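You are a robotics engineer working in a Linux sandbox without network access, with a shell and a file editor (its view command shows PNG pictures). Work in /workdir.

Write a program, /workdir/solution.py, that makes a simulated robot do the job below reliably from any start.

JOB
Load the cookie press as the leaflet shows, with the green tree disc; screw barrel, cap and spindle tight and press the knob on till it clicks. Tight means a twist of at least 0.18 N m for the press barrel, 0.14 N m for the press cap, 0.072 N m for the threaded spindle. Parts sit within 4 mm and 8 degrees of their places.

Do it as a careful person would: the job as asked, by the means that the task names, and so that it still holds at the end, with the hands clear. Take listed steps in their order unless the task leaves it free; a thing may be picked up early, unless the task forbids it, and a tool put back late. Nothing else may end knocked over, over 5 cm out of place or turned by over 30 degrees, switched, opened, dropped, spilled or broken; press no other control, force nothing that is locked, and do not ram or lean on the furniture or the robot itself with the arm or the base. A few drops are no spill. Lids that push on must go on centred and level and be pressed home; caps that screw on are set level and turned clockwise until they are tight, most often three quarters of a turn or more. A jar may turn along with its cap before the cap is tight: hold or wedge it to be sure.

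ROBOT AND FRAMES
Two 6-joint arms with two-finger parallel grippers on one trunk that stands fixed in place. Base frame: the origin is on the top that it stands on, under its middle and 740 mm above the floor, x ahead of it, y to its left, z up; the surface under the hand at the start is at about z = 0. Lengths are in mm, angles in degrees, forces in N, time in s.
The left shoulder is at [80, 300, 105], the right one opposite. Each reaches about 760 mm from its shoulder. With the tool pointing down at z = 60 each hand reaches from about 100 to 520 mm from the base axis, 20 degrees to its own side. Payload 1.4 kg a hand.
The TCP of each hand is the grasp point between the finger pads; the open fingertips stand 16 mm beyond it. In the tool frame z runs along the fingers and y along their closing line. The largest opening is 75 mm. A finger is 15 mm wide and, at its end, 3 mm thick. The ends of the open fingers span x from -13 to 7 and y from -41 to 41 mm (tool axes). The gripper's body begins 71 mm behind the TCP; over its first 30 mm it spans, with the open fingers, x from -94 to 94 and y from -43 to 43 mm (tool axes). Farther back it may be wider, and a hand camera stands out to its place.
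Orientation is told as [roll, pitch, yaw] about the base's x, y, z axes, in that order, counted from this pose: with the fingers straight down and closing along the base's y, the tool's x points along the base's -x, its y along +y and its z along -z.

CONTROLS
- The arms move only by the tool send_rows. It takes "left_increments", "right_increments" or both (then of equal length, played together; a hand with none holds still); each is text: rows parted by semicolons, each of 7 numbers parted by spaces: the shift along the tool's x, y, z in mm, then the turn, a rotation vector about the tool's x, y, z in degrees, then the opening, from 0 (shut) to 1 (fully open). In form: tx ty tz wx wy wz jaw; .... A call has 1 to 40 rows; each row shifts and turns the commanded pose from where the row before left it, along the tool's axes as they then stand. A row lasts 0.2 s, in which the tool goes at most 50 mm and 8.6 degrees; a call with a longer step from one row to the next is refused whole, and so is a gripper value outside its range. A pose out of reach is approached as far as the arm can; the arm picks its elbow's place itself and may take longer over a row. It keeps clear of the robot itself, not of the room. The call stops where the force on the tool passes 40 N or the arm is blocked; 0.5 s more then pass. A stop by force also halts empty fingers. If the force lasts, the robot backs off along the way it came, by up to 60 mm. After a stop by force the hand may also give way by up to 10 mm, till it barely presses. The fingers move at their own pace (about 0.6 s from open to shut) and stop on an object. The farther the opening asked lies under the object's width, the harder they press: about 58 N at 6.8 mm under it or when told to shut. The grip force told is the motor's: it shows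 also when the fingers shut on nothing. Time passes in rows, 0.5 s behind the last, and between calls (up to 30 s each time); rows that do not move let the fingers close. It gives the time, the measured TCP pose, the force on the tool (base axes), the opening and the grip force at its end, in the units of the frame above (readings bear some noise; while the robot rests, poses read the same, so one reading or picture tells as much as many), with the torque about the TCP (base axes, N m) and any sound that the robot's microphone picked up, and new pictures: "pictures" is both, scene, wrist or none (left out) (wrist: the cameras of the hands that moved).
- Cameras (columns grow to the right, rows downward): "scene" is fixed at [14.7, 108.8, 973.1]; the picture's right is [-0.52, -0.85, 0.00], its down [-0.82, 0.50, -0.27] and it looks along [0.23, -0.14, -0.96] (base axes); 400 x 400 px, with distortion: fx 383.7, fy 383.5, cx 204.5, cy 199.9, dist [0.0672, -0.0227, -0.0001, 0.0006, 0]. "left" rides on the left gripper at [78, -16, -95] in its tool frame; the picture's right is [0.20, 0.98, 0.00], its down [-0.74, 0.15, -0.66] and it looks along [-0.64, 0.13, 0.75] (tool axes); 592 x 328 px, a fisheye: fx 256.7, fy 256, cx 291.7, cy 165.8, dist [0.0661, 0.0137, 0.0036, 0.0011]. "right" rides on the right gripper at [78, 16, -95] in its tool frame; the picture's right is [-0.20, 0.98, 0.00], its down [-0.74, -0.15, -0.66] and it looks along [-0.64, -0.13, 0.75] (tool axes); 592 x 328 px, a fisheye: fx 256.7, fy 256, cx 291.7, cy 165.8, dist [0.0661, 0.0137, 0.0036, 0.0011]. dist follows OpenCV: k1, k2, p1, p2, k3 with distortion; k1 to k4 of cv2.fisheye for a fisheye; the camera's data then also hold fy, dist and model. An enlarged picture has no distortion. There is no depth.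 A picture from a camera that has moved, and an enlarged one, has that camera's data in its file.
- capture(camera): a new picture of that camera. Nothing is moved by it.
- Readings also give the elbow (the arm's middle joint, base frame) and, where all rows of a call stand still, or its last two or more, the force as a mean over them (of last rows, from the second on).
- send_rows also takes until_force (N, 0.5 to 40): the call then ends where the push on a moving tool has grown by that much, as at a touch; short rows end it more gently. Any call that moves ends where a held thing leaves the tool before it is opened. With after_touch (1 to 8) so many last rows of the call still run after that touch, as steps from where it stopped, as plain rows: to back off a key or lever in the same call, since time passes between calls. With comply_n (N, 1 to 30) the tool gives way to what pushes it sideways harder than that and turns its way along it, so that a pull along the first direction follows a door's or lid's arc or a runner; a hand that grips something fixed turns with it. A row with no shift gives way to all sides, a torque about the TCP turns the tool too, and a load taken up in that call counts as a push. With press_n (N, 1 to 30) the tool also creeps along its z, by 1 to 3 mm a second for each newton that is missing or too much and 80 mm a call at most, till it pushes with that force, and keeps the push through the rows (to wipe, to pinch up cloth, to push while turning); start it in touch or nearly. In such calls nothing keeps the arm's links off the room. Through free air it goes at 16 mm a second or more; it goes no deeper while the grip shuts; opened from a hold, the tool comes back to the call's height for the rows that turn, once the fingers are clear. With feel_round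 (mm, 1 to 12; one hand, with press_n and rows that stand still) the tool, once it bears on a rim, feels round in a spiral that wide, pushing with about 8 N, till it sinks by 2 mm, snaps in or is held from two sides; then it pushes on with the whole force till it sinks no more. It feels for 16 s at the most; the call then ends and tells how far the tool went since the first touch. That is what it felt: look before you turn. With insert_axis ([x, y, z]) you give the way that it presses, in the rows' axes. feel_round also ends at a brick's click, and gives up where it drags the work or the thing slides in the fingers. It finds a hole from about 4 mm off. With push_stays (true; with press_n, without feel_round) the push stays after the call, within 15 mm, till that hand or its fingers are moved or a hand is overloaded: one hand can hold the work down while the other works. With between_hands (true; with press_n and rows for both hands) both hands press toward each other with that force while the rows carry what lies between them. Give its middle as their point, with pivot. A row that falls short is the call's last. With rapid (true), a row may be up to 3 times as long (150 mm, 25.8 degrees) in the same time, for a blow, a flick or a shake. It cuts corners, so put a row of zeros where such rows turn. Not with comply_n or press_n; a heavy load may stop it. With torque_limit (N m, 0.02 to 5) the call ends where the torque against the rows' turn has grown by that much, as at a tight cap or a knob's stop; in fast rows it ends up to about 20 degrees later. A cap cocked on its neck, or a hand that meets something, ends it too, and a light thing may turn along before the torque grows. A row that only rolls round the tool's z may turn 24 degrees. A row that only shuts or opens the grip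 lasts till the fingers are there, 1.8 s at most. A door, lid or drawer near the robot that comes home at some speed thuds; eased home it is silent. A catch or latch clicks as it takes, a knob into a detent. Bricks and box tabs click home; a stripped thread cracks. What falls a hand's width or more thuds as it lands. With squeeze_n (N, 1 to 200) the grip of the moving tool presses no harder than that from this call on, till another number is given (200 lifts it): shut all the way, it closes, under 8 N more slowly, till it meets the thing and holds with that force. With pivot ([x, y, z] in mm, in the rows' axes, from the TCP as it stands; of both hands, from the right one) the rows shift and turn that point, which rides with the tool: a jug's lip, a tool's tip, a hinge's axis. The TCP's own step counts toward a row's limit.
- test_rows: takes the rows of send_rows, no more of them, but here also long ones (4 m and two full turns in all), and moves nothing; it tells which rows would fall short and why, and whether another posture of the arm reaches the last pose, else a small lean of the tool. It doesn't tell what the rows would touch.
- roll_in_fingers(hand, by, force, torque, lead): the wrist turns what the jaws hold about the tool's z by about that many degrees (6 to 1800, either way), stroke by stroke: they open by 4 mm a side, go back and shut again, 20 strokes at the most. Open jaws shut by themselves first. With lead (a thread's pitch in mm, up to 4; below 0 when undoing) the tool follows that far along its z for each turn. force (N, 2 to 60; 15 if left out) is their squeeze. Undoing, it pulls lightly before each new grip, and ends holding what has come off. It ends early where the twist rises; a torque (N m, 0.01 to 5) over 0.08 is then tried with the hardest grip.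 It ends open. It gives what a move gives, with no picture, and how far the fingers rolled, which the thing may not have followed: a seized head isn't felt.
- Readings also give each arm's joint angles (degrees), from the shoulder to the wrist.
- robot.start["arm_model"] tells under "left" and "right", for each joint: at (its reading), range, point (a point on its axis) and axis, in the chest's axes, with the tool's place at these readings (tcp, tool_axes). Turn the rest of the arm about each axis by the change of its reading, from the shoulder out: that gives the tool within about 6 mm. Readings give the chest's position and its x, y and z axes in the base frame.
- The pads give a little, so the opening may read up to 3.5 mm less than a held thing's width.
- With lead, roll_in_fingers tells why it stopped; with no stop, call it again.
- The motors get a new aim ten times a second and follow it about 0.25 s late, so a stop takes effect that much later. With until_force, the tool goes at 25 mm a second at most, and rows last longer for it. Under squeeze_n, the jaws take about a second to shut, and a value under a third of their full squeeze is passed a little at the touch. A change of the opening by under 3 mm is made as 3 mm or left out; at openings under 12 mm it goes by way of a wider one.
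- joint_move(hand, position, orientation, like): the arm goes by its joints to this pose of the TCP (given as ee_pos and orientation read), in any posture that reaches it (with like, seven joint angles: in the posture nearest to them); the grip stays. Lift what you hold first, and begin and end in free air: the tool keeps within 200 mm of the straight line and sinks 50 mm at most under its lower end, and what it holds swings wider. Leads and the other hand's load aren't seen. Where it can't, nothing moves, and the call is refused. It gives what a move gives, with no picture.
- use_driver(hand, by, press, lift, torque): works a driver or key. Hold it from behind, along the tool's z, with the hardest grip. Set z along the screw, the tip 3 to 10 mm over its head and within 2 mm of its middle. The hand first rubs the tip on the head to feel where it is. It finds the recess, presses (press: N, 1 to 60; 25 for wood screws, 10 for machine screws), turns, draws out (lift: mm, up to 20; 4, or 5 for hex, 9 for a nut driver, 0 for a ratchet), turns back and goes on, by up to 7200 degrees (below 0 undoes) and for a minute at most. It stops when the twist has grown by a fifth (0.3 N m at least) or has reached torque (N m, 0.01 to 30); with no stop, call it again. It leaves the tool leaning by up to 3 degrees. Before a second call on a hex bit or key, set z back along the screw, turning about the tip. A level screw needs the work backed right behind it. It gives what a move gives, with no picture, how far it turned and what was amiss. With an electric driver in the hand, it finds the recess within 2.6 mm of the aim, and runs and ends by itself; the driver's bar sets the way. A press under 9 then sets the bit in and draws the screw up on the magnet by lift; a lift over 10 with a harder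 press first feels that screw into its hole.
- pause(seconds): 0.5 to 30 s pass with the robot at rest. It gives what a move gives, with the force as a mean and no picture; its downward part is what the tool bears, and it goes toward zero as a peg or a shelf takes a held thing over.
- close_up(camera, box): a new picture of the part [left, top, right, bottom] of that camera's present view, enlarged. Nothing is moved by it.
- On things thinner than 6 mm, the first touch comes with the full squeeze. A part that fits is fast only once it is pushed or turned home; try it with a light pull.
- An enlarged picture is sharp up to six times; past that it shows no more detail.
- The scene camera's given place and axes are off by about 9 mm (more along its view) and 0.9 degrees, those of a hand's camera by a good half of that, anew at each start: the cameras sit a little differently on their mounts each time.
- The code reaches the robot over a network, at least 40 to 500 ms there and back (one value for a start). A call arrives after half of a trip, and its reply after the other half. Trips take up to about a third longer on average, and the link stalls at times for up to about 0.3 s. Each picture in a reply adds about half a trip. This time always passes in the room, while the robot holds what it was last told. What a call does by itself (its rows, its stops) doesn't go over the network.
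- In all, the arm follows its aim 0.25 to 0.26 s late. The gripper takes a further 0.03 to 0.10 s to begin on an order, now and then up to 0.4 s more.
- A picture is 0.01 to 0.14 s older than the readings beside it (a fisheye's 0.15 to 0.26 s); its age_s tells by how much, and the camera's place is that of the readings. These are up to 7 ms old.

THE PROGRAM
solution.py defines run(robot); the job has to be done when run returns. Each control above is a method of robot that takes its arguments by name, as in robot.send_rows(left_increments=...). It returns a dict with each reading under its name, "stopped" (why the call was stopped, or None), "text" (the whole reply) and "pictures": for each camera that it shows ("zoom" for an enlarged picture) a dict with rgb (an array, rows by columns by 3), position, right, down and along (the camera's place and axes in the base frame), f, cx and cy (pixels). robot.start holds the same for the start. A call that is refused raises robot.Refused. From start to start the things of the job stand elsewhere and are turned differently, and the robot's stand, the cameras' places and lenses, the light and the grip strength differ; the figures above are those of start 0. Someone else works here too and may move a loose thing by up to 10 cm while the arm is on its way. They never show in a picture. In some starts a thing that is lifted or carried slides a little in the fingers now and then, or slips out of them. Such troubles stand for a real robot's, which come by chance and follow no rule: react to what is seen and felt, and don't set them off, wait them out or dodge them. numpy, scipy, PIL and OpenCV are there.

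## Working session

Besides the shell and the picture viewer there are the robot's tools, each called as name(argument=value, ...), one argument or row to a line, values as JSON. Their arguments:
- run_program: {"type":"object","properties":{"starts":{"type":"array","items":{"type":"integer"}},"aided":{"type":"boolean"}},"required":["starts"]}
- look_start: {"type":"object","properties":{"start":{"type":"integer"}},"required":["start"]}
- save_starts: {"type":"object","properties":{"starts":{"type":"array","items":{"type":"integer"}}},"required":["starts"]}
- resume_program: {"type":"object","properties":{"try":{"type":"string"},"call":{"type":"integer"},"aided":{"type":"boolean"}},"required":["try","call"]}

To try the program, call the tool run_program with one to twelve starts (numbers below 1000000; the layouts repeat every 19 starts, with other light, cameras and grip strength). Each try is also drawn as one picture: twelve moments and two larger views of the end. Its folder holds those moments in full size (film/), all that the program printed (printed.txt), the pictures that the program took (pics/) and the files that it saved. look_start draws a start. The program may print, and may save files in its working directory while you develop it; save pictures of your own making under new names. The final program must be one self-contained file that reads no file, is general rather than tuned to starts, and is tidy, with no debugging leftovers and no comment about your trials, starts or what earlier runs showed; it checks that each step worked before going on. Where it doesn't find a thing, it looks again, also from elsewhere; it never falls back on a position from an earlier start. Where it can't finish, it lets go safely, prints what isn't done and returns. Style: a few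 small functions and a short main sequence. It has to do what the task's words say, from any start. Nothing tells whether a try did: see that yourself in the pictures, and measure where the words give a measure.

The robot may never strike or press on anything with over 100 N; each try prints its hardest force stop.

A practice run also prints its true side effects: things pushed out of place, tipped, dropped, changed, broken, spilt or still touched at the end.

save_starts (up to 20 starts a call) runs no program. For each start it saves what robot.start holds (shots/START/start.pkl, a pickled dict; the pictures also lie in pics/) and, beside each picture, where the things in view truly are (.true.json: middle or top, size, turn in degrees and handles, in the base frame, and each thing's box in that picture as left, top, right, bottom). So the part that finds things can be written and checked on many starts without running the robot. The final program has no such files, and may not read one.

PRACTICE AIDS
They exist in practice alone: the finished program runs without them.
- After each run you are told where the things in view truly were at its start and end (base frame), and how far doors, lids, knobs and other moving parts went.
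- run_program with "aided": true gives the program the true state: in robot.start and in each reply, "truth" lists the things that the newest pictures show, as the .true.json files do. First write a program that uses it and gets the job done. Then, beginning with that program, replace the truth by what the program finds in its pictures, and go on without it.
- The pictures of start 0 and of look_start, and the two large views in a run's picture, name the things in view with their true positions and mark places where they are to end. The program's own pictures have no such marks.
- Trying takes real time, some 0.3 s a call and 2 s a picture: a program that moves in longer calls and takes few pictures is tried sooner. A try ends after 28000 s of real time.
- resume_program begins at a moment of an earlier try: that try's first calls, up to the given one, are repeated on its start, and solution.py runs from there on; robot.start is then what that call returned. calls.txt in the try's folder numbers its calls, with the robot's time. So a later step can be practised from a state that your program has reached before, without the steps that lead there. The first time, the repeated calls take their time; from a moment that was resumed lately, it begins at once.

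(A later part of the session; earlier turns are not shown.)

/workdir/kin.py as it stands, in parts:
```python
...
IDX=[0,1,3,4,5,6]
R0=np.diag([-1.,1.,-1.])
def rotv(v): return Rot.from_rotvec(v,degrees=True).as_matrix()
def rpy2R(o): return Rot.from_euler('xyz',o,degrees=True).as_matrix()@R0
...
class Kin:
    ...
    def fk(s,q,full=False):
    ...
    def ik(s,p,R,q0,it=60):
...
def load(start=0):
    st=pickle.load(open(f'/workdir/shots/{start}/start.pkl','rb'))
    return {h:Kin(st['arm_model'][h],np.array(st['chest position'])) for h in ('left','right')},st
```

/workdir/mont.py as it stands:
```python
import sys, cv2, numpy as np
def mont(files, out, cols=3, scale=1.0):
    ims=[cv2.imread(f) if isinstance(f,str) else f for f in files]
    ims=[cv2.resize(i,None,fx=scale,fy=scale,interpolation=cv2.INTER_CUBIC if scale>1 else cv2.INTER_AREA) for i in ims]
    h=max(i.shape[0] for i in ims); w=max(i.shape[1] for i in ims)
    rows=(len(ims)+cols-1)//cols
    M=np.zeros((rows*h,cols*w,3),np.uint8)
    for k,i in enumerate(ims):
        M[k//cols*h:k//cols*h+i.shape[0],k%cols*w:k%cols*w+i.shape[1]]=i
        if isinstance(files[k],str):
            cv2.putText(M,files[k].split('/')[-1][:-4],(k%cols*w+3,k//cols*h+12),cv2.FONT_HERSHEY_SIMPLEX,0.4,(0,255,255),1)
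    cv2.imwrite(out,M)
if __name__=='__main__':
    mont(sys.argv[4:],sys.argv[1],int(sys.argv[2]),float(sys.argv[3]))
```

View /workdir/tmp/a.png

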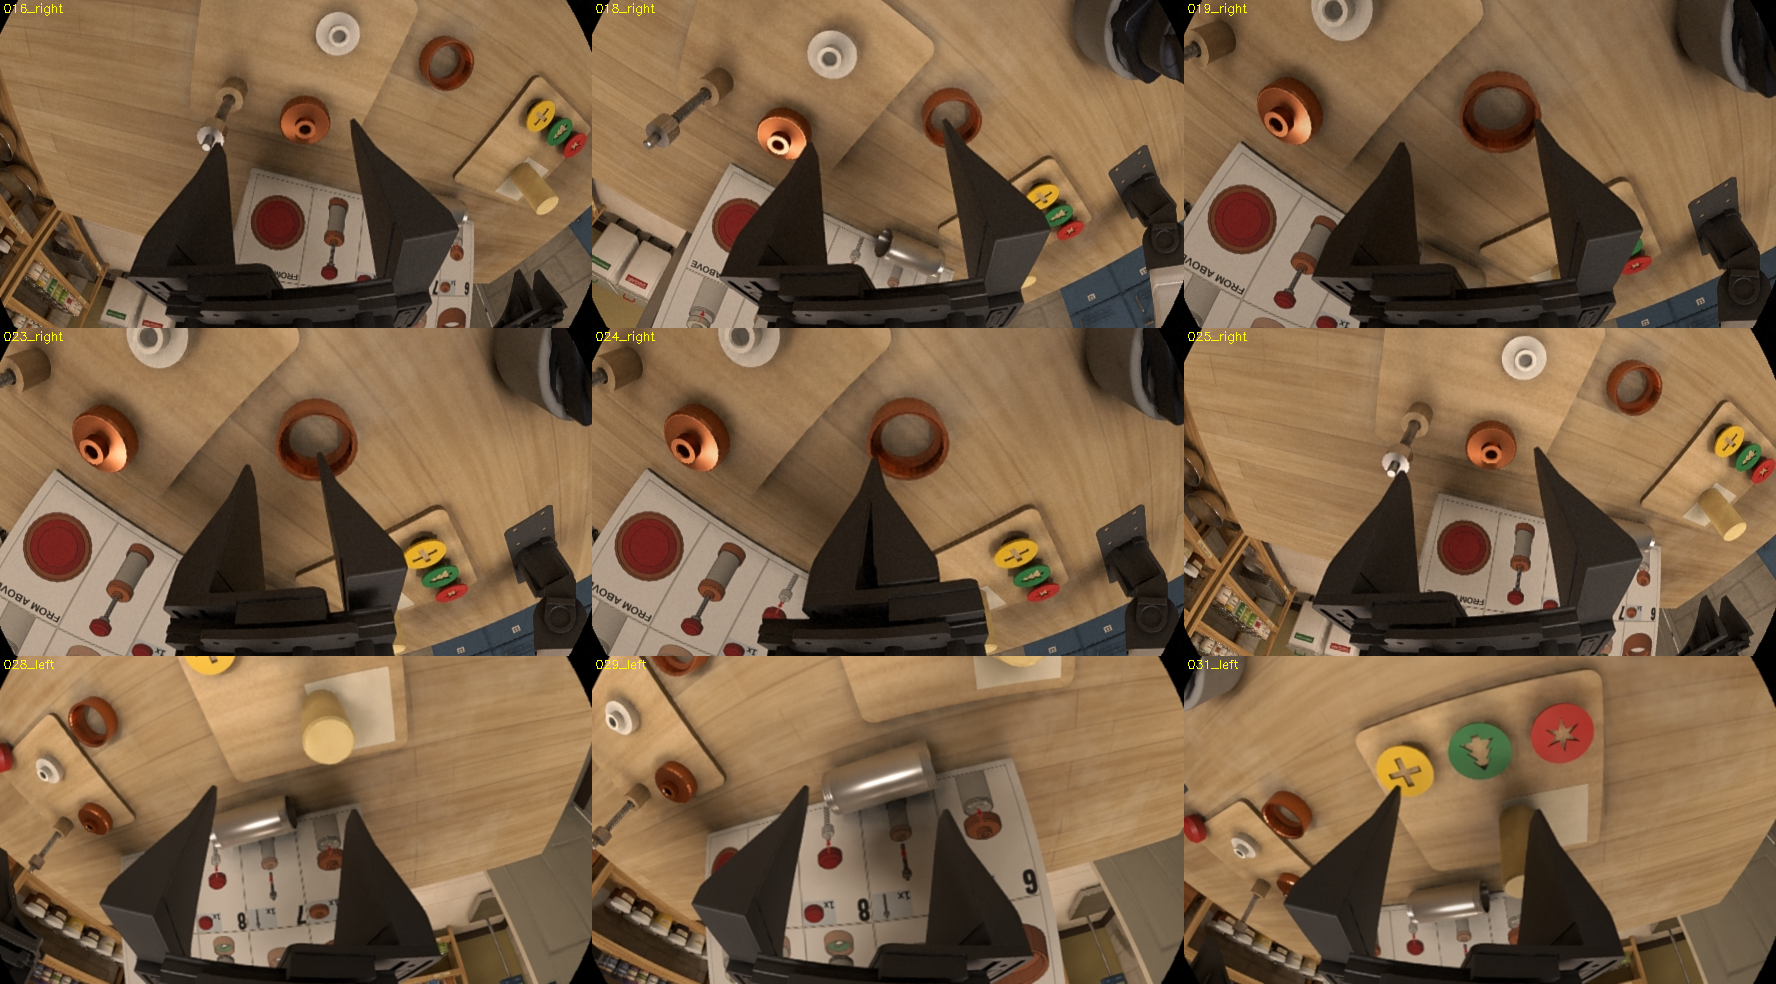

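View /workdir/tmp/b.png

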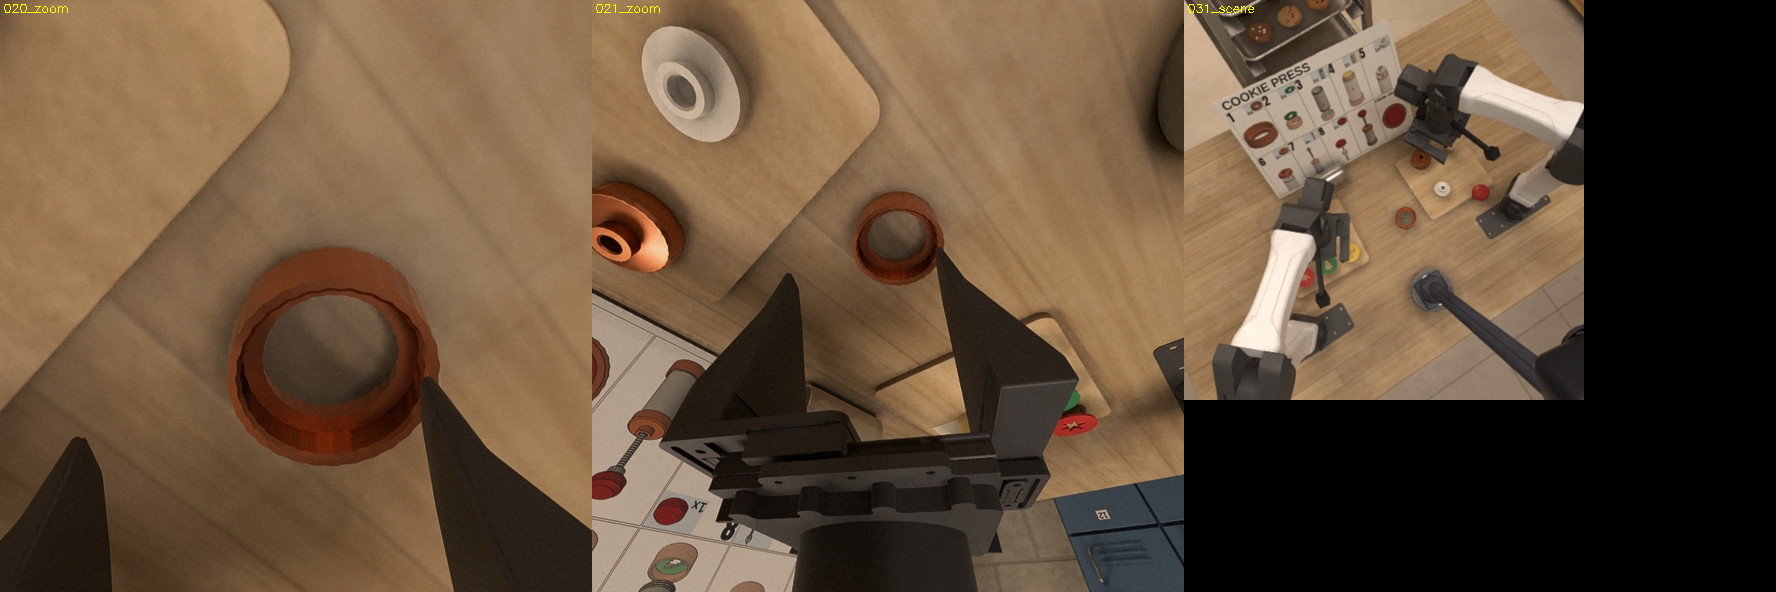

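```bash
cd /workdir; cat > vis.py <<'EOF'
import numpy as np, cv2, pickle, json
from kin import *
def proj(c,P,pos=None,Rc=None):
    if pos is None: pos=np.array(c['position']); Rc=np.array([c['right'],c['down'],c['along']]).T
    X=(np.asarray(P,float)-pos)@Rc
    r=np.hypot(X[...,0],X[...,1])+1e-9
    m=c.get('model')
    if m=='fisheye':
        t=np.arctan2(r,X[...,2]); k=c['dist']; s=t*(1+k[0]*t**2+k[1]*t**4+k[2]*t**6+k[3]*t**8)/r
    elif m=='radial':
        k=c['dist']; q=(r/X[...,2])**2; s=(1+k[0]*q+k[1]*q*q)/X[...,2]
    else: s=1/X[...,2]
    return np.stack([c['cx']+c['f']*s*X[...,0],c['cy']+c.get('fy',c['f'])*s*X[...,1]],-1)
def circ(c,a,r,n=48):
    a=np.array(a,float); a/=np.linalg.norm(a); u=np.cross(a,[1,0,0] if abs(a[0])<.9 else [0,1,0]); u/=np.linalg.norm(u); v=np.cross(a,u)
    t=np.linspace(0,2*np.pi,n,endpoint=False)[:,None]
    return np.array(c)+r*(np.cos(t)*u+np.sin(t)*v)
def poly(im,uv,col,S=1):
    cv2.polylines(im,[np.round(((uv+0.5)*S-0.5)*16).astype(np.int32)],True,col,1,cv2.LINE_AA,4)
EOF
python3 - <<'EOF'
from vis import *
from mont import mont
L=pickle.load(open('runs/003_start0/log.pkl','rb'))
T={t['name']:t for t in json.load(open('shots/0/pics/000_scene.true.json'))['things']}
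ims=[]
for r in L:
    for k,c in r.get('pictures',{}).items():
        if k not in('left','right'): continue
        im=c['rgb'][...,::-1].copy()
        for n,t in T.items():
            if t['tilt']==0 and abs(t['size'][0]-t['size'][1])<2:
                for z in t['foot_top_z']:
                    poly(im,proj(c,circ([*t['centre'][:2],z],[0,0,1],t['size'][0]/2)),(255,255,0))
        p=np.array(r[k+'_ee_pos']);R=rpy2R(r[k+'_orientation']);w=r[k+'_grip_width']/2
        for y in (-w,w):
            uv=proj(c,p+R@[0,y,16]); cv2.circle(im,tuple(int(x) for x in uv),2,(0,0,255),-1)
        ims.append(im)
mont([ims[i] for i in (0,1,2,4,6,8)],'tmp/a.png',3,1.0)
EOF
```

```text
(no output)
```

View /workdir/tmp/a.png

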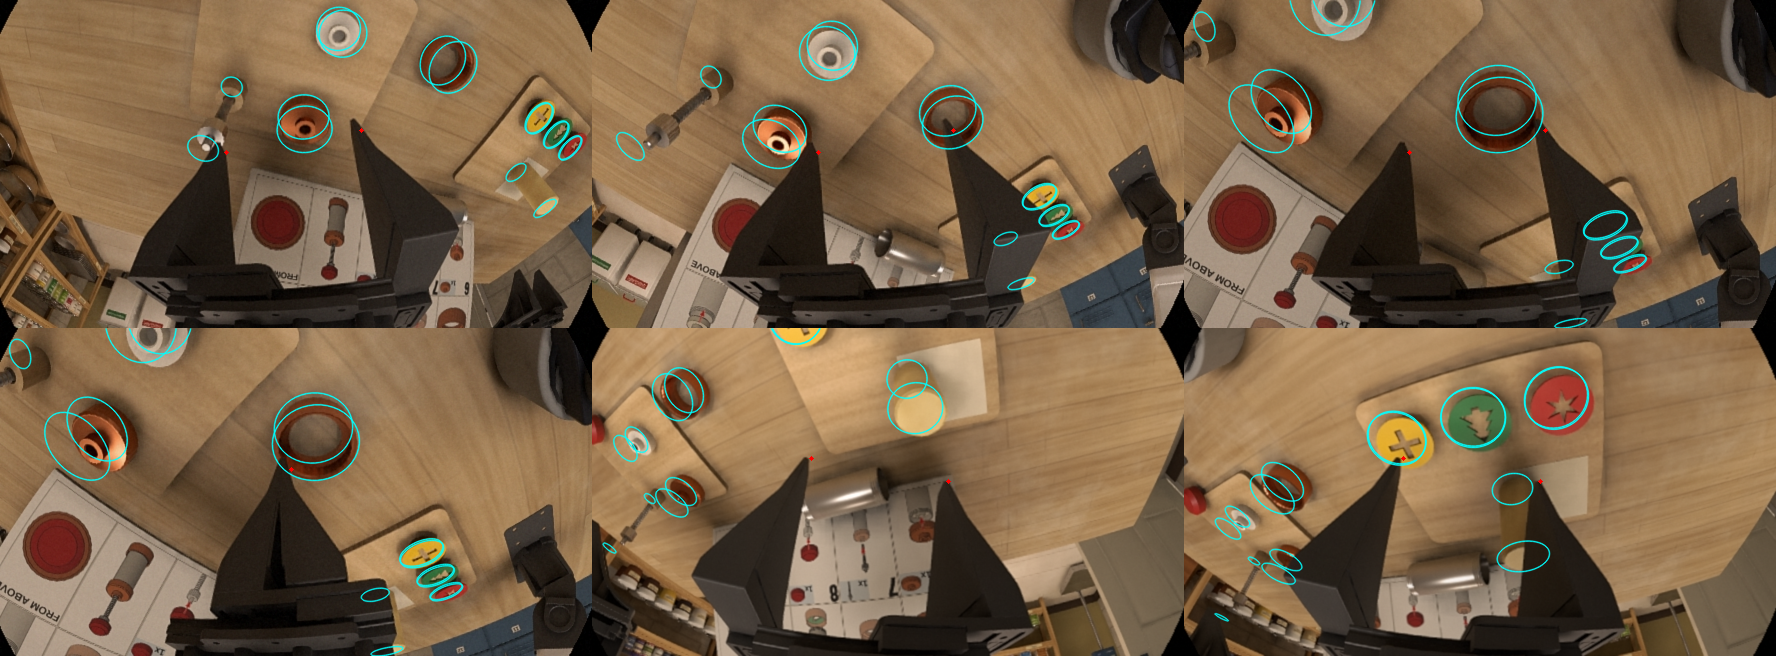

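```bash
cd /workdir; cat > dev.py <<'EOF'
import sys; sys.path.insert(0,'/workdir')
import pickle, numpy as np
from kin import *
from vis import proj
np.set_printoptions(precision=1,suppress=True,linewidth=200)
LOG=[]
def ori(yaw,pitch=0,roll=0):
    return rotv([0,0,yaw])@rotv([0,-pitch,0])@R0@rotv([0,0,roll])
class Arm:
    def __init__(s,robot,h):
        s.r=robot; s.h=h; s.upd(robot.start); s.pc=s.p.copy(); s.Rc=s.R.copy(); s.jaw=1
        s.k=Kin(robot.start['arm_model'][h],np.array(robot.start['chest position'])); s.qc=s.q.copy()
        s.sg=1 if h=='left' else -1
        s.cam=np.array([78,-16*s.sg,-95.])
    def upd(s,r):
        s.p=np.array(r[s.h+'_ee_pos']); s.R=rpy2R(r[s.h+'_orientation']); s.last=r; s.q=np.array(r[s.h+'_joint angles'])[IDX]; s.w=r[s.h+'_grip_width']
    def radial(s,p): return np.degrees(np.arctan2(p[1]-300*s.sg,p[0]-60))
    def send(s,poses,hold=0,quiet=False,**kw):
        rows=[];p,R=s.pc,s.Rc
        for p2,R2 in poses:
            rows.append(np.r_[R.T@(p2-p),Rot.from_matrix(R.T@R2).as_rotvec(degrees=True),s.jaw]); p,R=p2,R2
        rows+=[np.r_[np.zeros(6),s.jaw]]*hold
        r=s.r.send_rows(**{s.h+'_increments':';'.join(' '.join(f'{x:.3f}' for x in w) for w in rows)},**kw)
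        s.pc=p;s.Rc=R;s.upd(r)
        if not quiet: print(s.h,'cmd',p,'err',(s.p-p),Rot.from_matrix(s.R@R.T).as_rotvec(degrees=True),'F',r[s.h+'_force'],r[s.h+'_moment'],'w',s.w,r[s.h+'_finger_force'],r['stopped'],r['clock'])
        LOG.append(r)
        return r
    def go(s,p,R=None,jaw=None,v=30,w=7,**kw):
        if jaw is not None: s.jaw=jaw
        if R is None: R=s.Rc
        p=np.array(p,float)
        rv=Rot.from_matrix(s.Rc.T@R).as_rotvec(degrees=True)
        n=int(max(1,np.ceil(np.linalg.norm(p-s.pc)/v),np.ceil(np.linalg.norm(rv)/w)))
        return s.send([(s.pc+(p-s.pc)*i/n,s.Rc@rotv(rv*i/n)) for i in range(1,n+1)],**kw)
    def ok(s,p,R):
        q,e,m=s.k.ik(np.array(p,float),R,s.k.at); return e<1 and m>1
    def zoom(s,P,rad,cam=None):
        c=s.last['pictures'][s.h]; uv=proj(c,P); d=np.linalg.norm(np.array(P)-c['position']); h=max(25,rad/d*c['f'])
        r=s.r.close_up(camera=s.h,box=[int(max(0,uv[0]-h)),int(max(0,uv[1]-h)),int(min(592,uv[0]+h)),int(min(328,uv[1]+h))])
        r['of']=s.h; r['pose']=s.last; LOG.append(r); return r
def truth(r): return {t['name'].replace('press ','').replace('chilled ','').replace('threaded ','').replace('nose ','').replace(' log','').replace('tree ',''):t for t in r['truth']}
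def save(): pickle.dump(LOG,open('log.pkl','wb'))
EOF
cat > solution.py <<'EOF'
import sys; sys.path.insert(0,'/workdir')
from dev import *
import json
def view(A,P,pitch,dist,rad,yaw=None,ang=24):
    P=np.array(P,float)
    R=ori(A.radial(P) if yaw is None else yaw,pitch)
    d=R@np.array([-np.sin(np.radians(ang)),0.08*A.sg,np.cos(np.radians(ang))])
    p=P-dist*d-R@A.cam
    print('view',p,A.ok(p,R))
    A.go([A.pc[0],A.pc[1],160]); A.go([p[0],p[1],160],R)
    A.go(p,R,hold=2,pictures='wrist'); A.zoom(P,rad)
def run(robot):
    T=truth({'truth':json.load(open('/workdir/shots/2/pics/000_scene.true.json'))['things']})
    L=Arm(robot,'left');R=Arm(robot,'right')
    R.go([300,-300,165],R0); L.go([300,300,165],R0)
    for n in ('ring','piston','knob','cap'):
        view(R,T[n]['centre'],0,150,38,ang=15)
        view(R,T[n]['centre'],40,190,38)
    view(R,T['spindle']['centre'],50,215,62,ang=22)
    R.zoom(np.array(T['spindle']['centre'])+[0,0,35],25);R.zoom(np.array(T['spindle']['centre'])-[0,0,20],25)
    R.go([R.pc[0],R.pc[1],165]); R.go([250,-300,165],R0)
    view(L,T['disc']['centre'],0,160,38,ang=15)
    view(L,T['disc']['centre'],45,200,38,yaw=-25)
    view(L,T['barrel']['centre'],0,190,62,ang=15,yaw=0)
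    view(L,T['barrel']['centre'],10,190,62,ang=25,yaw=-60)
    view(L,T['dough']['centre'],35,230,55)
    # hands looking at each other
    L.go([L.pc[0],L.pc[1],165]);
    L.go([260,20,150],ori(-50,0,-90+50),jaw=0.6)
    R.go([230,-130,170],ori(55,45),hold=3,pictures='both')
    r=robot.close_up(camera='right',box=[150,0,450,300]); LOG.append(r)
    L.go([260,20,150],ori(-50,0,20),jaw=1,hold=3,pictures='both')
    r=robot.close_up(camera='right',box=[150,0,450,300]); LOG.append(r)
    save()
EOF
```

```text
(no output)
```

run_program(
  starts=[2],
  aided=true,
)

```text
start 2: the program ran to its end; ended at 78 s after 68 calls; force stops 0; side effects: none; picture: runs/004_start2/film.png
truly, at the start (base frame, mm): press nose ring middle [235.0, -29.0, 11.0], turned -80.0 degrees; tree disc middle [235.0, 160.0, 23.0], turned -90.0 degrees; chilled dough log middle [335.0, 205.0, 47.0], turned -90.0 degrees; piston middle [186.0, -138.0, 19.0], turned 134.0 degrees; press barrel middle [351.0, 135.0, 32.0], turned 89.0 degrees; press cap middle [356.0, -181.0, 21.0], turned -130.0 degrees; threaded spindle middle [327.0, -247.0, 62.0], turned -89.0 degrees; press knob middle [245.0, -216.0, 18.0], turned -45.0 degrees; parts board middle [275.0, -198.0, 18.0], turned -89.0 degrees; star disc middle [235.0, 222.0, 23.0], turned -90.0 degrees; disc board middle [290.0, 160.0, 11.0], turned -90.0 degrees; cross disc middle [235.0, 98.0, 23.0], turned -90.0 degrees; leaflet middle [534.0, -17.0, 133.0], turned -94.0 degrees
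truly, at the end (base frame, mm): press nose ring middle [235.0, -29.0, 11.0], turned -80.0 degrees; tree disc middle [235.0, 160.0, 23.0], turned -90.0 degrees; chilled dough log middle [335.0, 205.0, 47.0], turned -90.0 degrees; piston middle [186.0, -138.0, 19.0], turned 134.0 degrees; press barrel middle [351.0, 135.0, 32.0], turned 89.0 degrees; press cap middle [356.0, -181.0, 21.0], turned -130.0 degrees; threaded spindle middle [327.0, -247.0, 62.0], turned -89.0 degrees; press knob middle [245.0, -216.0, 18.0], turned -45.0 degrees; cross disc middle [235.0, 98.0, 23.0], turned -90.0 degrees; disc board middle [290.0, 160.0, 11.0], turned -90.0 degrees; star disc middle [235.0, 222.0, 23.0], turned -90.0 degrees; parts board middle [275.0, -198.0, 18.0], turned -89.0 degrees; leaflet middle [534.0, -17.0, 133.0], turned -94.0 degrees
.6, 2.8] [-0.02, 0.04, 0.04] w 75.0 0.1 None 46.8
left cmd [265.6 139.6 160. ] err [-1.6  1.6 -0.8] [-0.3  0.6  0.1] F [-3.7, 3.1, -3.3] [0.02, 0.05, -0.03] w 75.0 0.0 None 48.6
left cmd [265.6 139.6  82.5] err [-2.8 -0.8  1.2] [-0.1  0.6 -0.2] F [0.8, -0.3, 2.9] [-0.02, 0.07, 0.02] w 75.0 0.0 None 50.1
view [176.6 187.2  82.7] True
left cmd [265.6 139.6 160. ] err [ 2.6 -4.9 -2.9] [-1.1 -0.5 -0.4] F [-3.7, 3.3, -2.6] [-0.07, -0.05, -0.02] w 75.0 0.0 None 51.4
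left cmd [176.6 187.2 160. ] err [-3.  -4.9 -0.1] [-0.1  0.8 -2.7] F [-0.5, 0.0, 2.2] [-0.05, 0.0, -0.08] w 75.0 0.2 None 53.4
left cmd [176.6 187.2  82.7] err [-3.9  0.9 22.1] [ 0.7  0.7 -0.5] F [1.0, -0.7, 3.9] [0.06, 0.09, -0.08] w 75.0 0.0 None 54.5
view [379.8 135.8 120.5] True
left cmd [176.6 187.2 160. ] err [ 0.8 -6.3 24.6] [-1.3 -0.4  0.1] F [-2.1, -0.1, -3.1] [-0.15, 0.01, -0.02] w 75.0 0.1 None 55.8
left cmd [379.8 135.8 160. ] err [-22.4   5.7  23.3] [-1.  -6.6 -3.2] F [-6.6, 3.5, -4.6] [0.06, -0.1, -0.08] w 75.0 0.1 None 58.0
left cmd [379.8 135.8 120.5] err [-22.4   5.5  21.9] [-0.5 -5.3 -3.1] F [6.2, -3.4, 3.4] [0.08, 0.04, -0.03] w 75.0 0.1 None 59.3
view [343.9 149.  107.6] True
left cmd [379.8 135.8 160. ] err [-20.8   2.9  22. ] [-1.3 -7.  -3.2] F [-5.9, 3.7, -3.0] [0.04, -0.08, 0.0] w 75.0 0.0 None 60.4
left cmd [343.9 149.  160. ] err [-26.5   8.   17.7] [-0.5 -5.1 -1.1] F [4.6, -2.0, 2.7] [0.07, 0.01, 0.06] w 75.0 0.1 None 62.8
left cmd [343.9 149.  107.6] err [-18.3   6.3  19.8] [-0.8 -5.7 -2.3] F [-0.4, -0.7, 2.3] [0.08, 0.06, 0.08] w 75.0 0.1 None 64.1
view [259.8 228.4 132.4] True
left cmd [343.9 149.  160. ] err [-17.2   3.4  19. ] [-1.7 -7.1 -2.7] F [-3.5, 3.3, -2.6] [0.02, -0.07, 0.0] w 75.0 0.1 None 65.2
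left cmd [259.8 228.4 160. ] err [-21.5  10.3   7.5] [-0.5 -5.  -3.8] F [-1.0, 1.3, 3.0] [0.05, 0.04, -0.05] w 75.0 0.1 None 67.2
left cmd [259.8 228.4 132.4] err [-19.3  10.7   7. ] [-1.  -5.  -2.8] F [-0.9, -1.8, 3.9] [0.08, 0.04, 0.04] w 75.0 0.1 None 68.3
left cmd [259.8 228.4 165. ] err [-15.7   8.8   9.2] [-1.4 -6.5 -2.9] F [-1.6, 0.9, -3.4] [0.02, -0.12, 0.01] w 75.0 0.0 None 69.4
left cmd [260.  20. 150.] err [-21.5   8.5  12.6] [-1.9 -7.3 -3.5] F [-2.4, 3.2, -2.6] [0.01, -0.1, -0.04] w 45.1 0.1 None 71.4
right cmd [ 230. -130.  170.] err [-80.8 -11.1  64.8] [  6.9 -24.4   6.3] F [1.6, -0.3, 3.1] [-0.09, 0.06, 0.06] w 75.0 0.1 None 74.5
left cmd [260.  20. 150.] err [-27.5   8.5  12.2] [-1.4 -5.7 -2.3] F [1.2, -2.8, 2.1] [-0.06, -0.03, 0.07] w 75.0 0.0 None 77.6
```

```bash
cd /workdir; D=$(ls -d runs/* | tail -1); grep -E "view|Err|Trace" $D/printed.txt; python3 mont.py tmp/a.png 4 0.8 $(ls $D/pics/*zoom.png | head -12);  python3 mont.py tmp/b.png 3 0.9 $(ls $D/pics/*zoom.png | tail -n +13)
```

```text
view [259.6   1.7  60.9] True
view [208.6 -71.4  71.7] True
view [ 213.2 -109.5   68.9] True
view [ 156.  -177.9   79.7] True
view [ 282.3 -203.4   67.9] True
view [ 199.8 -237.4   78.7] True
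view [ 393.8 -170.1   70.9] True
view [ 309.9 -200.4   81.7] True
view [ 246.8 -261.7  127.1] True
view [265.6 139.6  82.5] True
view [176.6 187.2  82.7] True
view [379.8 135.8 120.5] True
view [343.9 149.  107.6] True
view [259.8 228.4 132.4] True
```

```bash
cd /workdir; D=$(ls -d runs/* | tail -1); cut -c1-75 $D/printed.txt | head -36; python3 - <<'EOF'
import pickle
L=pickle.load(open('runs/004_start2/log.pkl','rb'))
seen=set()
for r in L:
    for l in r['text'].split('\n'):
        if not l.startswith(('left_','right_','chest','clock')) and 'times;' not in l and 'allow a turn' not in l: print(r.get('clock'),l)
EOF
```

```text
right cmd [ 300. -300.  165.] err [2.5 2.  0.3] [ 0.3 -0.1 -0.4] F [3.7, 0.
left cmd [300. 300. 165.] err [ 3.7 -1.6 -0.5] [-0.5 -0.3  0.4] F [3.8, -0.
view [259.6   1.7  60.9] True
right cmd [ 300. -300.  160.] err [-0.6  1.7  1.1] [ 0.3  0.7 -0.4] F [4.9,
right cmd [259.6   1.7 160. ] err [  6.4 -49.9  -0.2] [  0.9  -0.3 -10.3] F
right cmd [259.6   1.7  60.9] err [  4.5 -51.3  -1.5] [  0.1   0.3 -10.3] F
view [208.6 -71.4  71.7] True
right cmd [259.6   1.7 160. ] err [  9.  -47.1  -3.4] [  1.5  -0.7 -10.2] F
right cmd [208.6 -71.4 160. ] err [-10.1 -46.3  -4.9] [-1.5  0.7 -9.3] F [1
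right cmd [208.6 -71.4  71.7] err [ -7.2 -44.4  -3.3] [-0.3  0.1 -9.8] F [-
view [ 213.2 -109.5   68.9] True
right cmd [208.6 -71.4 160. ] err [ -2.8 -36.5   1. ] [ 1.8 -1.2 -9.4] F [-
right cmd [ 213.2 -109.5  160. ] err [ -9.1 -40.   -4. ] [  1.   -1.3 -10.5
right cmd [ 213.2 -109.5   68.9] err [-13.5 -44.1  -1.8] [ -0.1  -0.1 -10.4
view [ 156.  -177.9   79.7] True
right cmd [ 213.2 -109.5  160. ] err [ -9.8 -40.9  -4.7] [  0.7  -0.8 -10.2
right cmd [ 156.  -177.9  160. ] err [-24.5 -33.3  -4.2] [-0.5  0.2 -9.5] F
right cmd [ 156.  -177.9   79.7] err [-31.8 -29.2  55.6] [  1.6   3.3 -11.4
view [ 282.3 -203.4   67.9] True
right cmd [ 156.  -177.9  160. ] err [-23.9 -27.4  55.8] [ 1.6 -0.3 -9.8] F
right cmd [ 282.3 -203.4  160. ] err [-67.  -37.6  52.8] [  8.2 -12.5   0.1
right cmd [ 282.3 -203.4   67.9] err [-54.2 -25.5  57.9] [  7.8 -11.5  -0.3
view [ 199.8 -237.4   78.7] True
right cmd [ 282.3 -203.4  160. ] err [-64.5 -36.4  53.5] [  8.  -13.1  -1.3
right cmd [ 199.8 -237.4  160. ] err [-49.8 -33.9  36.5] [ 3.7 -2.7 -4.1] F
right cmd [ 199.8 -237.4   78.7] err [-53.5 -25.2  83.5] [ 3.9 -2.8  0.2] F
view [ 393.8 -170.1   70.9] True
right cmd [ 199.8 -237.4  160. ] err [-45.9 -32.2  49.1] [ 3.5 -4.4 -1.6] F
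right cmd [ 393.8 -170.1  160. ] err [-74.5 -39.3  63. ] [  7.4 -11.4  -0.9
right cmd [ 393.8 -170.1   70.9] err [-67.4 -31.4  66.4] [ 6.7 -9.6  0.1] F
view [ 309.9 -200.4   81.7] True
right cmd [ 393.8 -170.1  160. ] err [-72.5 -37.9  62. ] [  7.3 -11.4  -0.7
right cmd [ 309.9 -200.4  160. ] err [-81.  -40.1  43.2] [ 6.1 -8.8 -1.3] F
right cmd [ 309.9 -200.4   81.7] err [-70.8 -33.2  75.4] [ 6.6 -9.5 -0.5] F
view [ 246.8 -261.7  127.1] True
right cmd [ 309.9 -200.4  160. ] err [-76.7 -42.7  76.8] [  6.9 -11.4  -1.3
6.0 right hand out of reach, approached as far as the arm can: row 10 (row 10: joint 4 at its end (1 is at the shoulder); short by 26.0 mm and 5.0 degrees)
21.7 right hand out of reach, approached as far as the arm can: row 1 (row 1: the arm would meet the robot's body; short by 4.0 mm and 0.0 degrees)
24.6 right hand out of reach, approached as far as the arm can: row 5 (row 5: joint 4 at its end (1 is at the shoulder); short by 7.0 mm and 3.0 degrees)
29.4 right hand out of reach, approached as far as the arm can: row 5 (row 5: joint 4 at its end (1 is at the shoulder); short by 5.0 mm and 2.0 degrees)
30.4 right hand out of reach, approached as far as the arm can: row 2 (row 2: the arm would meet the robot's body; short by 22.0 mm and 0.0 degrees)
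31.5 right hand out of reach, approached as far as the arm can: row 2 (row 2: joint 4 at its end (1 is at the shoulder); short by 10.0 mm and 0.0 degrees)
33.3 right hand out of reach, approached as far as the arm can: row 6 (row 6: joint 4 at its end (1 is at the shoulder); short by 4.0 mm and 1.0 degrees)
39.2 right hand out of reach, approached as far as the arm can: row 3 (row 3: the arm would meet the robot's body; short by 26.0 mm and 0.0 degrees)
41.8 right hand out of reach, approached as far as the arm can: row 3 (row 3: joint 4 at its end (1 is at the shoulder); short by 31.0 mm and 5.0 degrees)
42.8 right hand out of reach, approached as far as the arm can: row 2 (row 2: the arm would meet the robot's body; short by 8.0 mm and 0.0 degrees)
44.1 right hand out of reach, approached as far as the arm can: row 2 (row 2: joint 4 at its end (1 is at the shoulder); short by 9.0 mm and 0.0 degrees)
46.0 right hand out of reach, approached as far as the arm can: row 6 (row 6: joint 4 at its end (1 is at the shoulder); short by 4.0 mm and 6.0 degrees)
54.5 left hand out of reach, approached as far as the arm can: row 3 (row 3: the arm would meet the robot's body; short by 23.0 mm and 0.0 degrees)
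58.0 left hand out of reach, approached as far as the arm can: row 8 (row 8: joint 4 at its end (1 is at the shoulder); short by 24.0 mm and 6.0 degrees)
```

View /workdir/tmp/a.png

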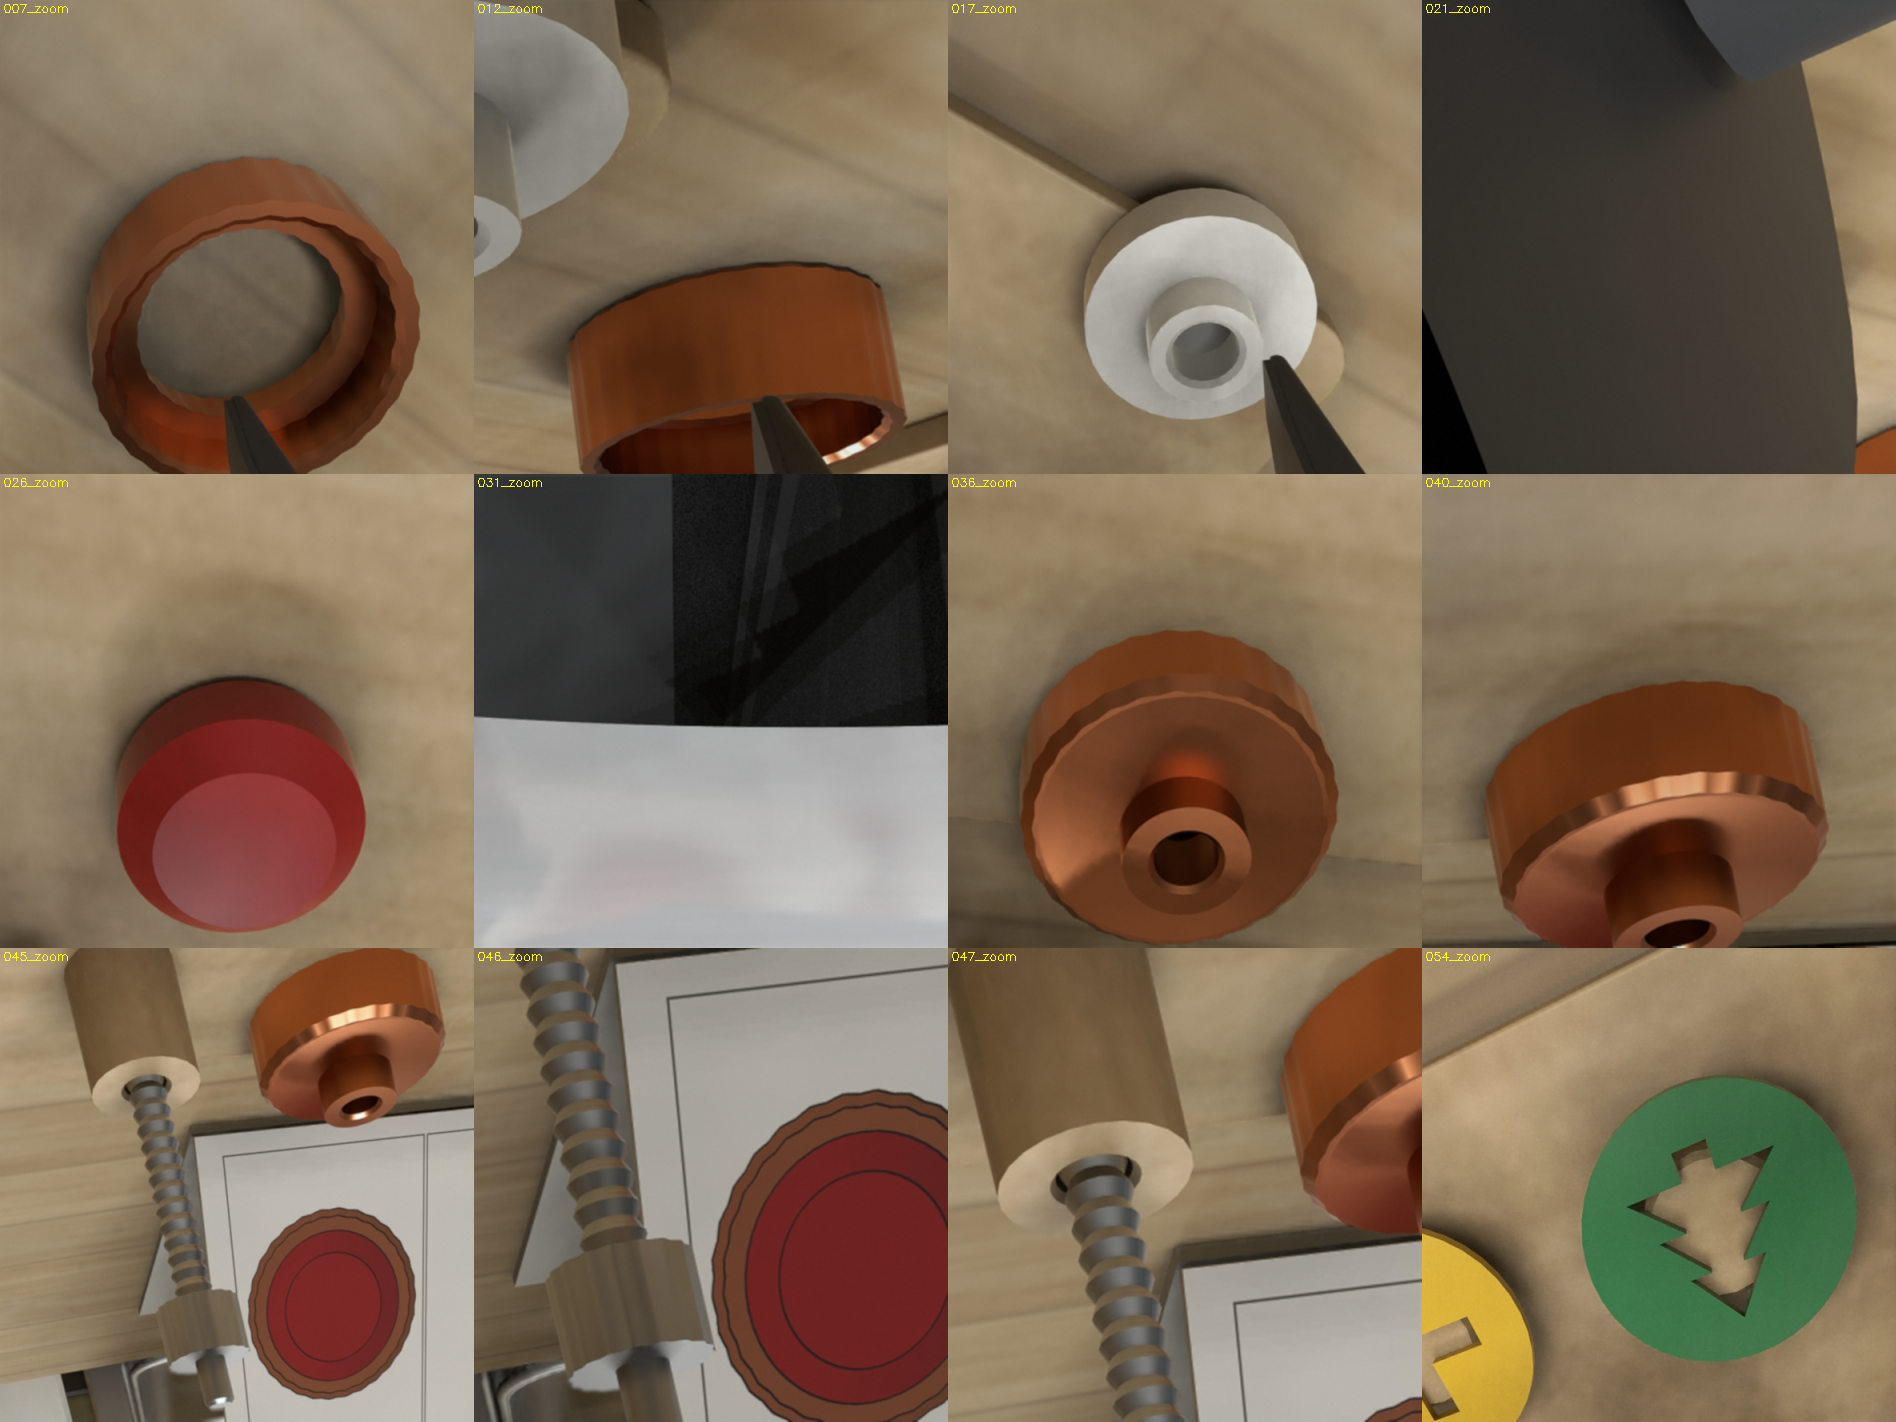

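View /workdir/tmp/b.png

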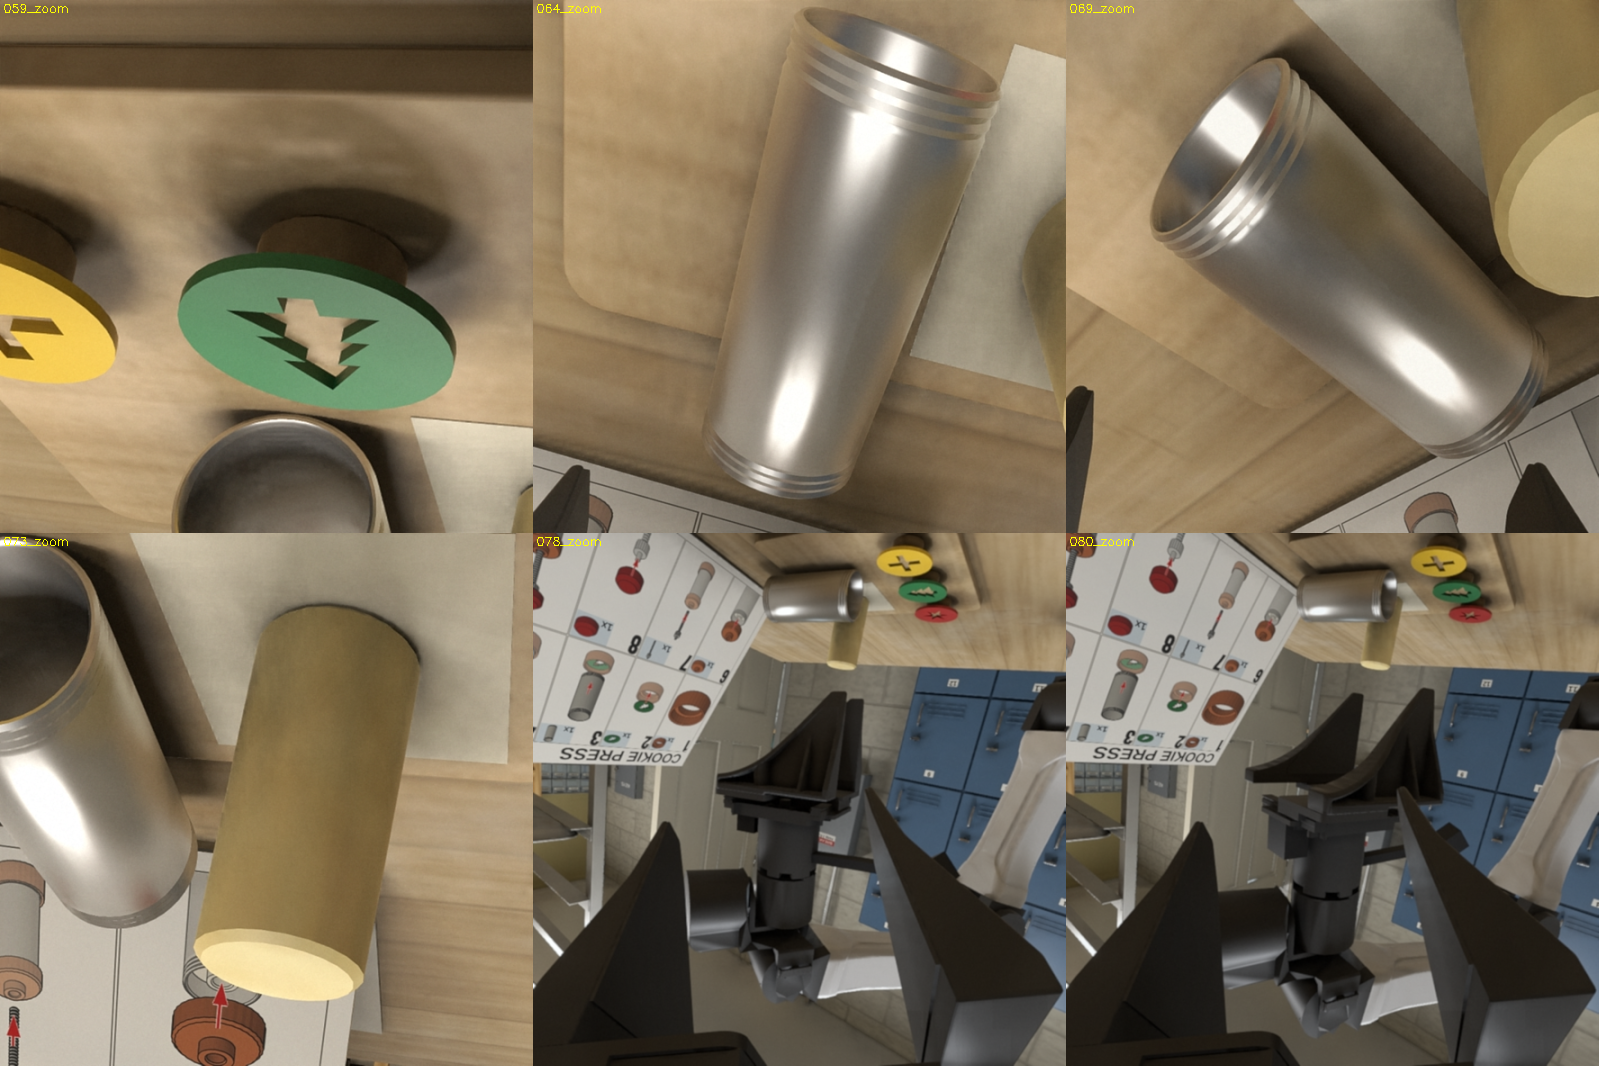

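```bash
cd /workdir
python3 - <<'EOF'
import re
s=open('/workdir/dev.py').read()
s=s.replace("s.pc=p;s.Rc=R;s.upd(r)\n","s.pc=p;s.Rc=R;s.upd(r)\n        if r['stopped'] or 'out of reach' in r['text']: s.pc=s.p.copy(); s.Rc=s.R.copy(); print('RESYNC',extra(r))\n")
s+='''
def extra(r): return [l for l in r['text'].split('\\n') if not l.startswith(('left_','right_','chest','clock')) and 'allow a turn' not in l]
def gojoint(A,q,**kw):
    q0,_,_=A.k.ik(A.pc,A.Rc,A.q)
    n=int(np.abs(q-q0).max()/3)+1
    while True:
        ps=[A.k.fk(q0+(q-q0)*i/n) for i in range(n+1)]
        d=max(max(np.linalg.norm(a[0]-b[0])/40,np.degrees(Rot.from_matrix(a[1].T@b[1]).magnitude())/8) for a,b in zip(ps,ps[1:]))
        n2=int(np.ceil(n*d)); 
        ps=[A.k.fk(q0+(q-q0)*i/n2) for i in range(1,n2+1)]
        break
    return A.send(ps,**kw)
'''
open('/workdir/dev.py','w').write(s)
EOF
cat > solution.py <<'EOF'
import sys; sys.path.insert(0,'/workdir')
from dev import *
def run(robot):
    rng=np.random.default_rng(1)
    L=Arm(robot,'left');R=Arm(robot,'right')
    R.go([280,-330,165],R0,jaw=0); L.go([280,330,165],R0,jaw=0)
    for A in (R,L):
        n=0
        while n<26:
            p=np.array([rng.uniform(170,290),A.sg*rng.uniform(-40,230),rng.uniform(145,230)])
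            Ro=rotv([0,0,A.radial(p)+rng.uniform(-40,40)])@rotv([rng.uniform(-20,20),-rng.uniform(0,35),0])@R0@rotv([0,0,rng.uniform(-50,50)])
            q,e,m=A.k.ik(p,Ro,A.k.at)
            if e>1 or m<3 or np.hypot(p[0]-60,p[1]-300*A.sg)<220: continue
            c=p+Ro@A.cam; b=p+Ro@[-94,0,-71]
            if c[2]<170 or b[0]>400 or np.hypot(c[0],c[1])<110 or (Ro@[-.64,0,.75])[0]<0.1: continue
            q0=A.q
            if min(A.k.fk(q0+(q-q0)*t)[0][2] for t in np.linspace(0,1,9))<140: continue
            gojoint(A,q,hold=2,pictures='wrist'); n+=1
        q,e,m=A.k.ik(np.array([280,330*A.sg,165]),R0,A.k.at); gojoint(A,q)
    LOG.append(robot.start)
    save()
EOF
```

```text
(no output)
```

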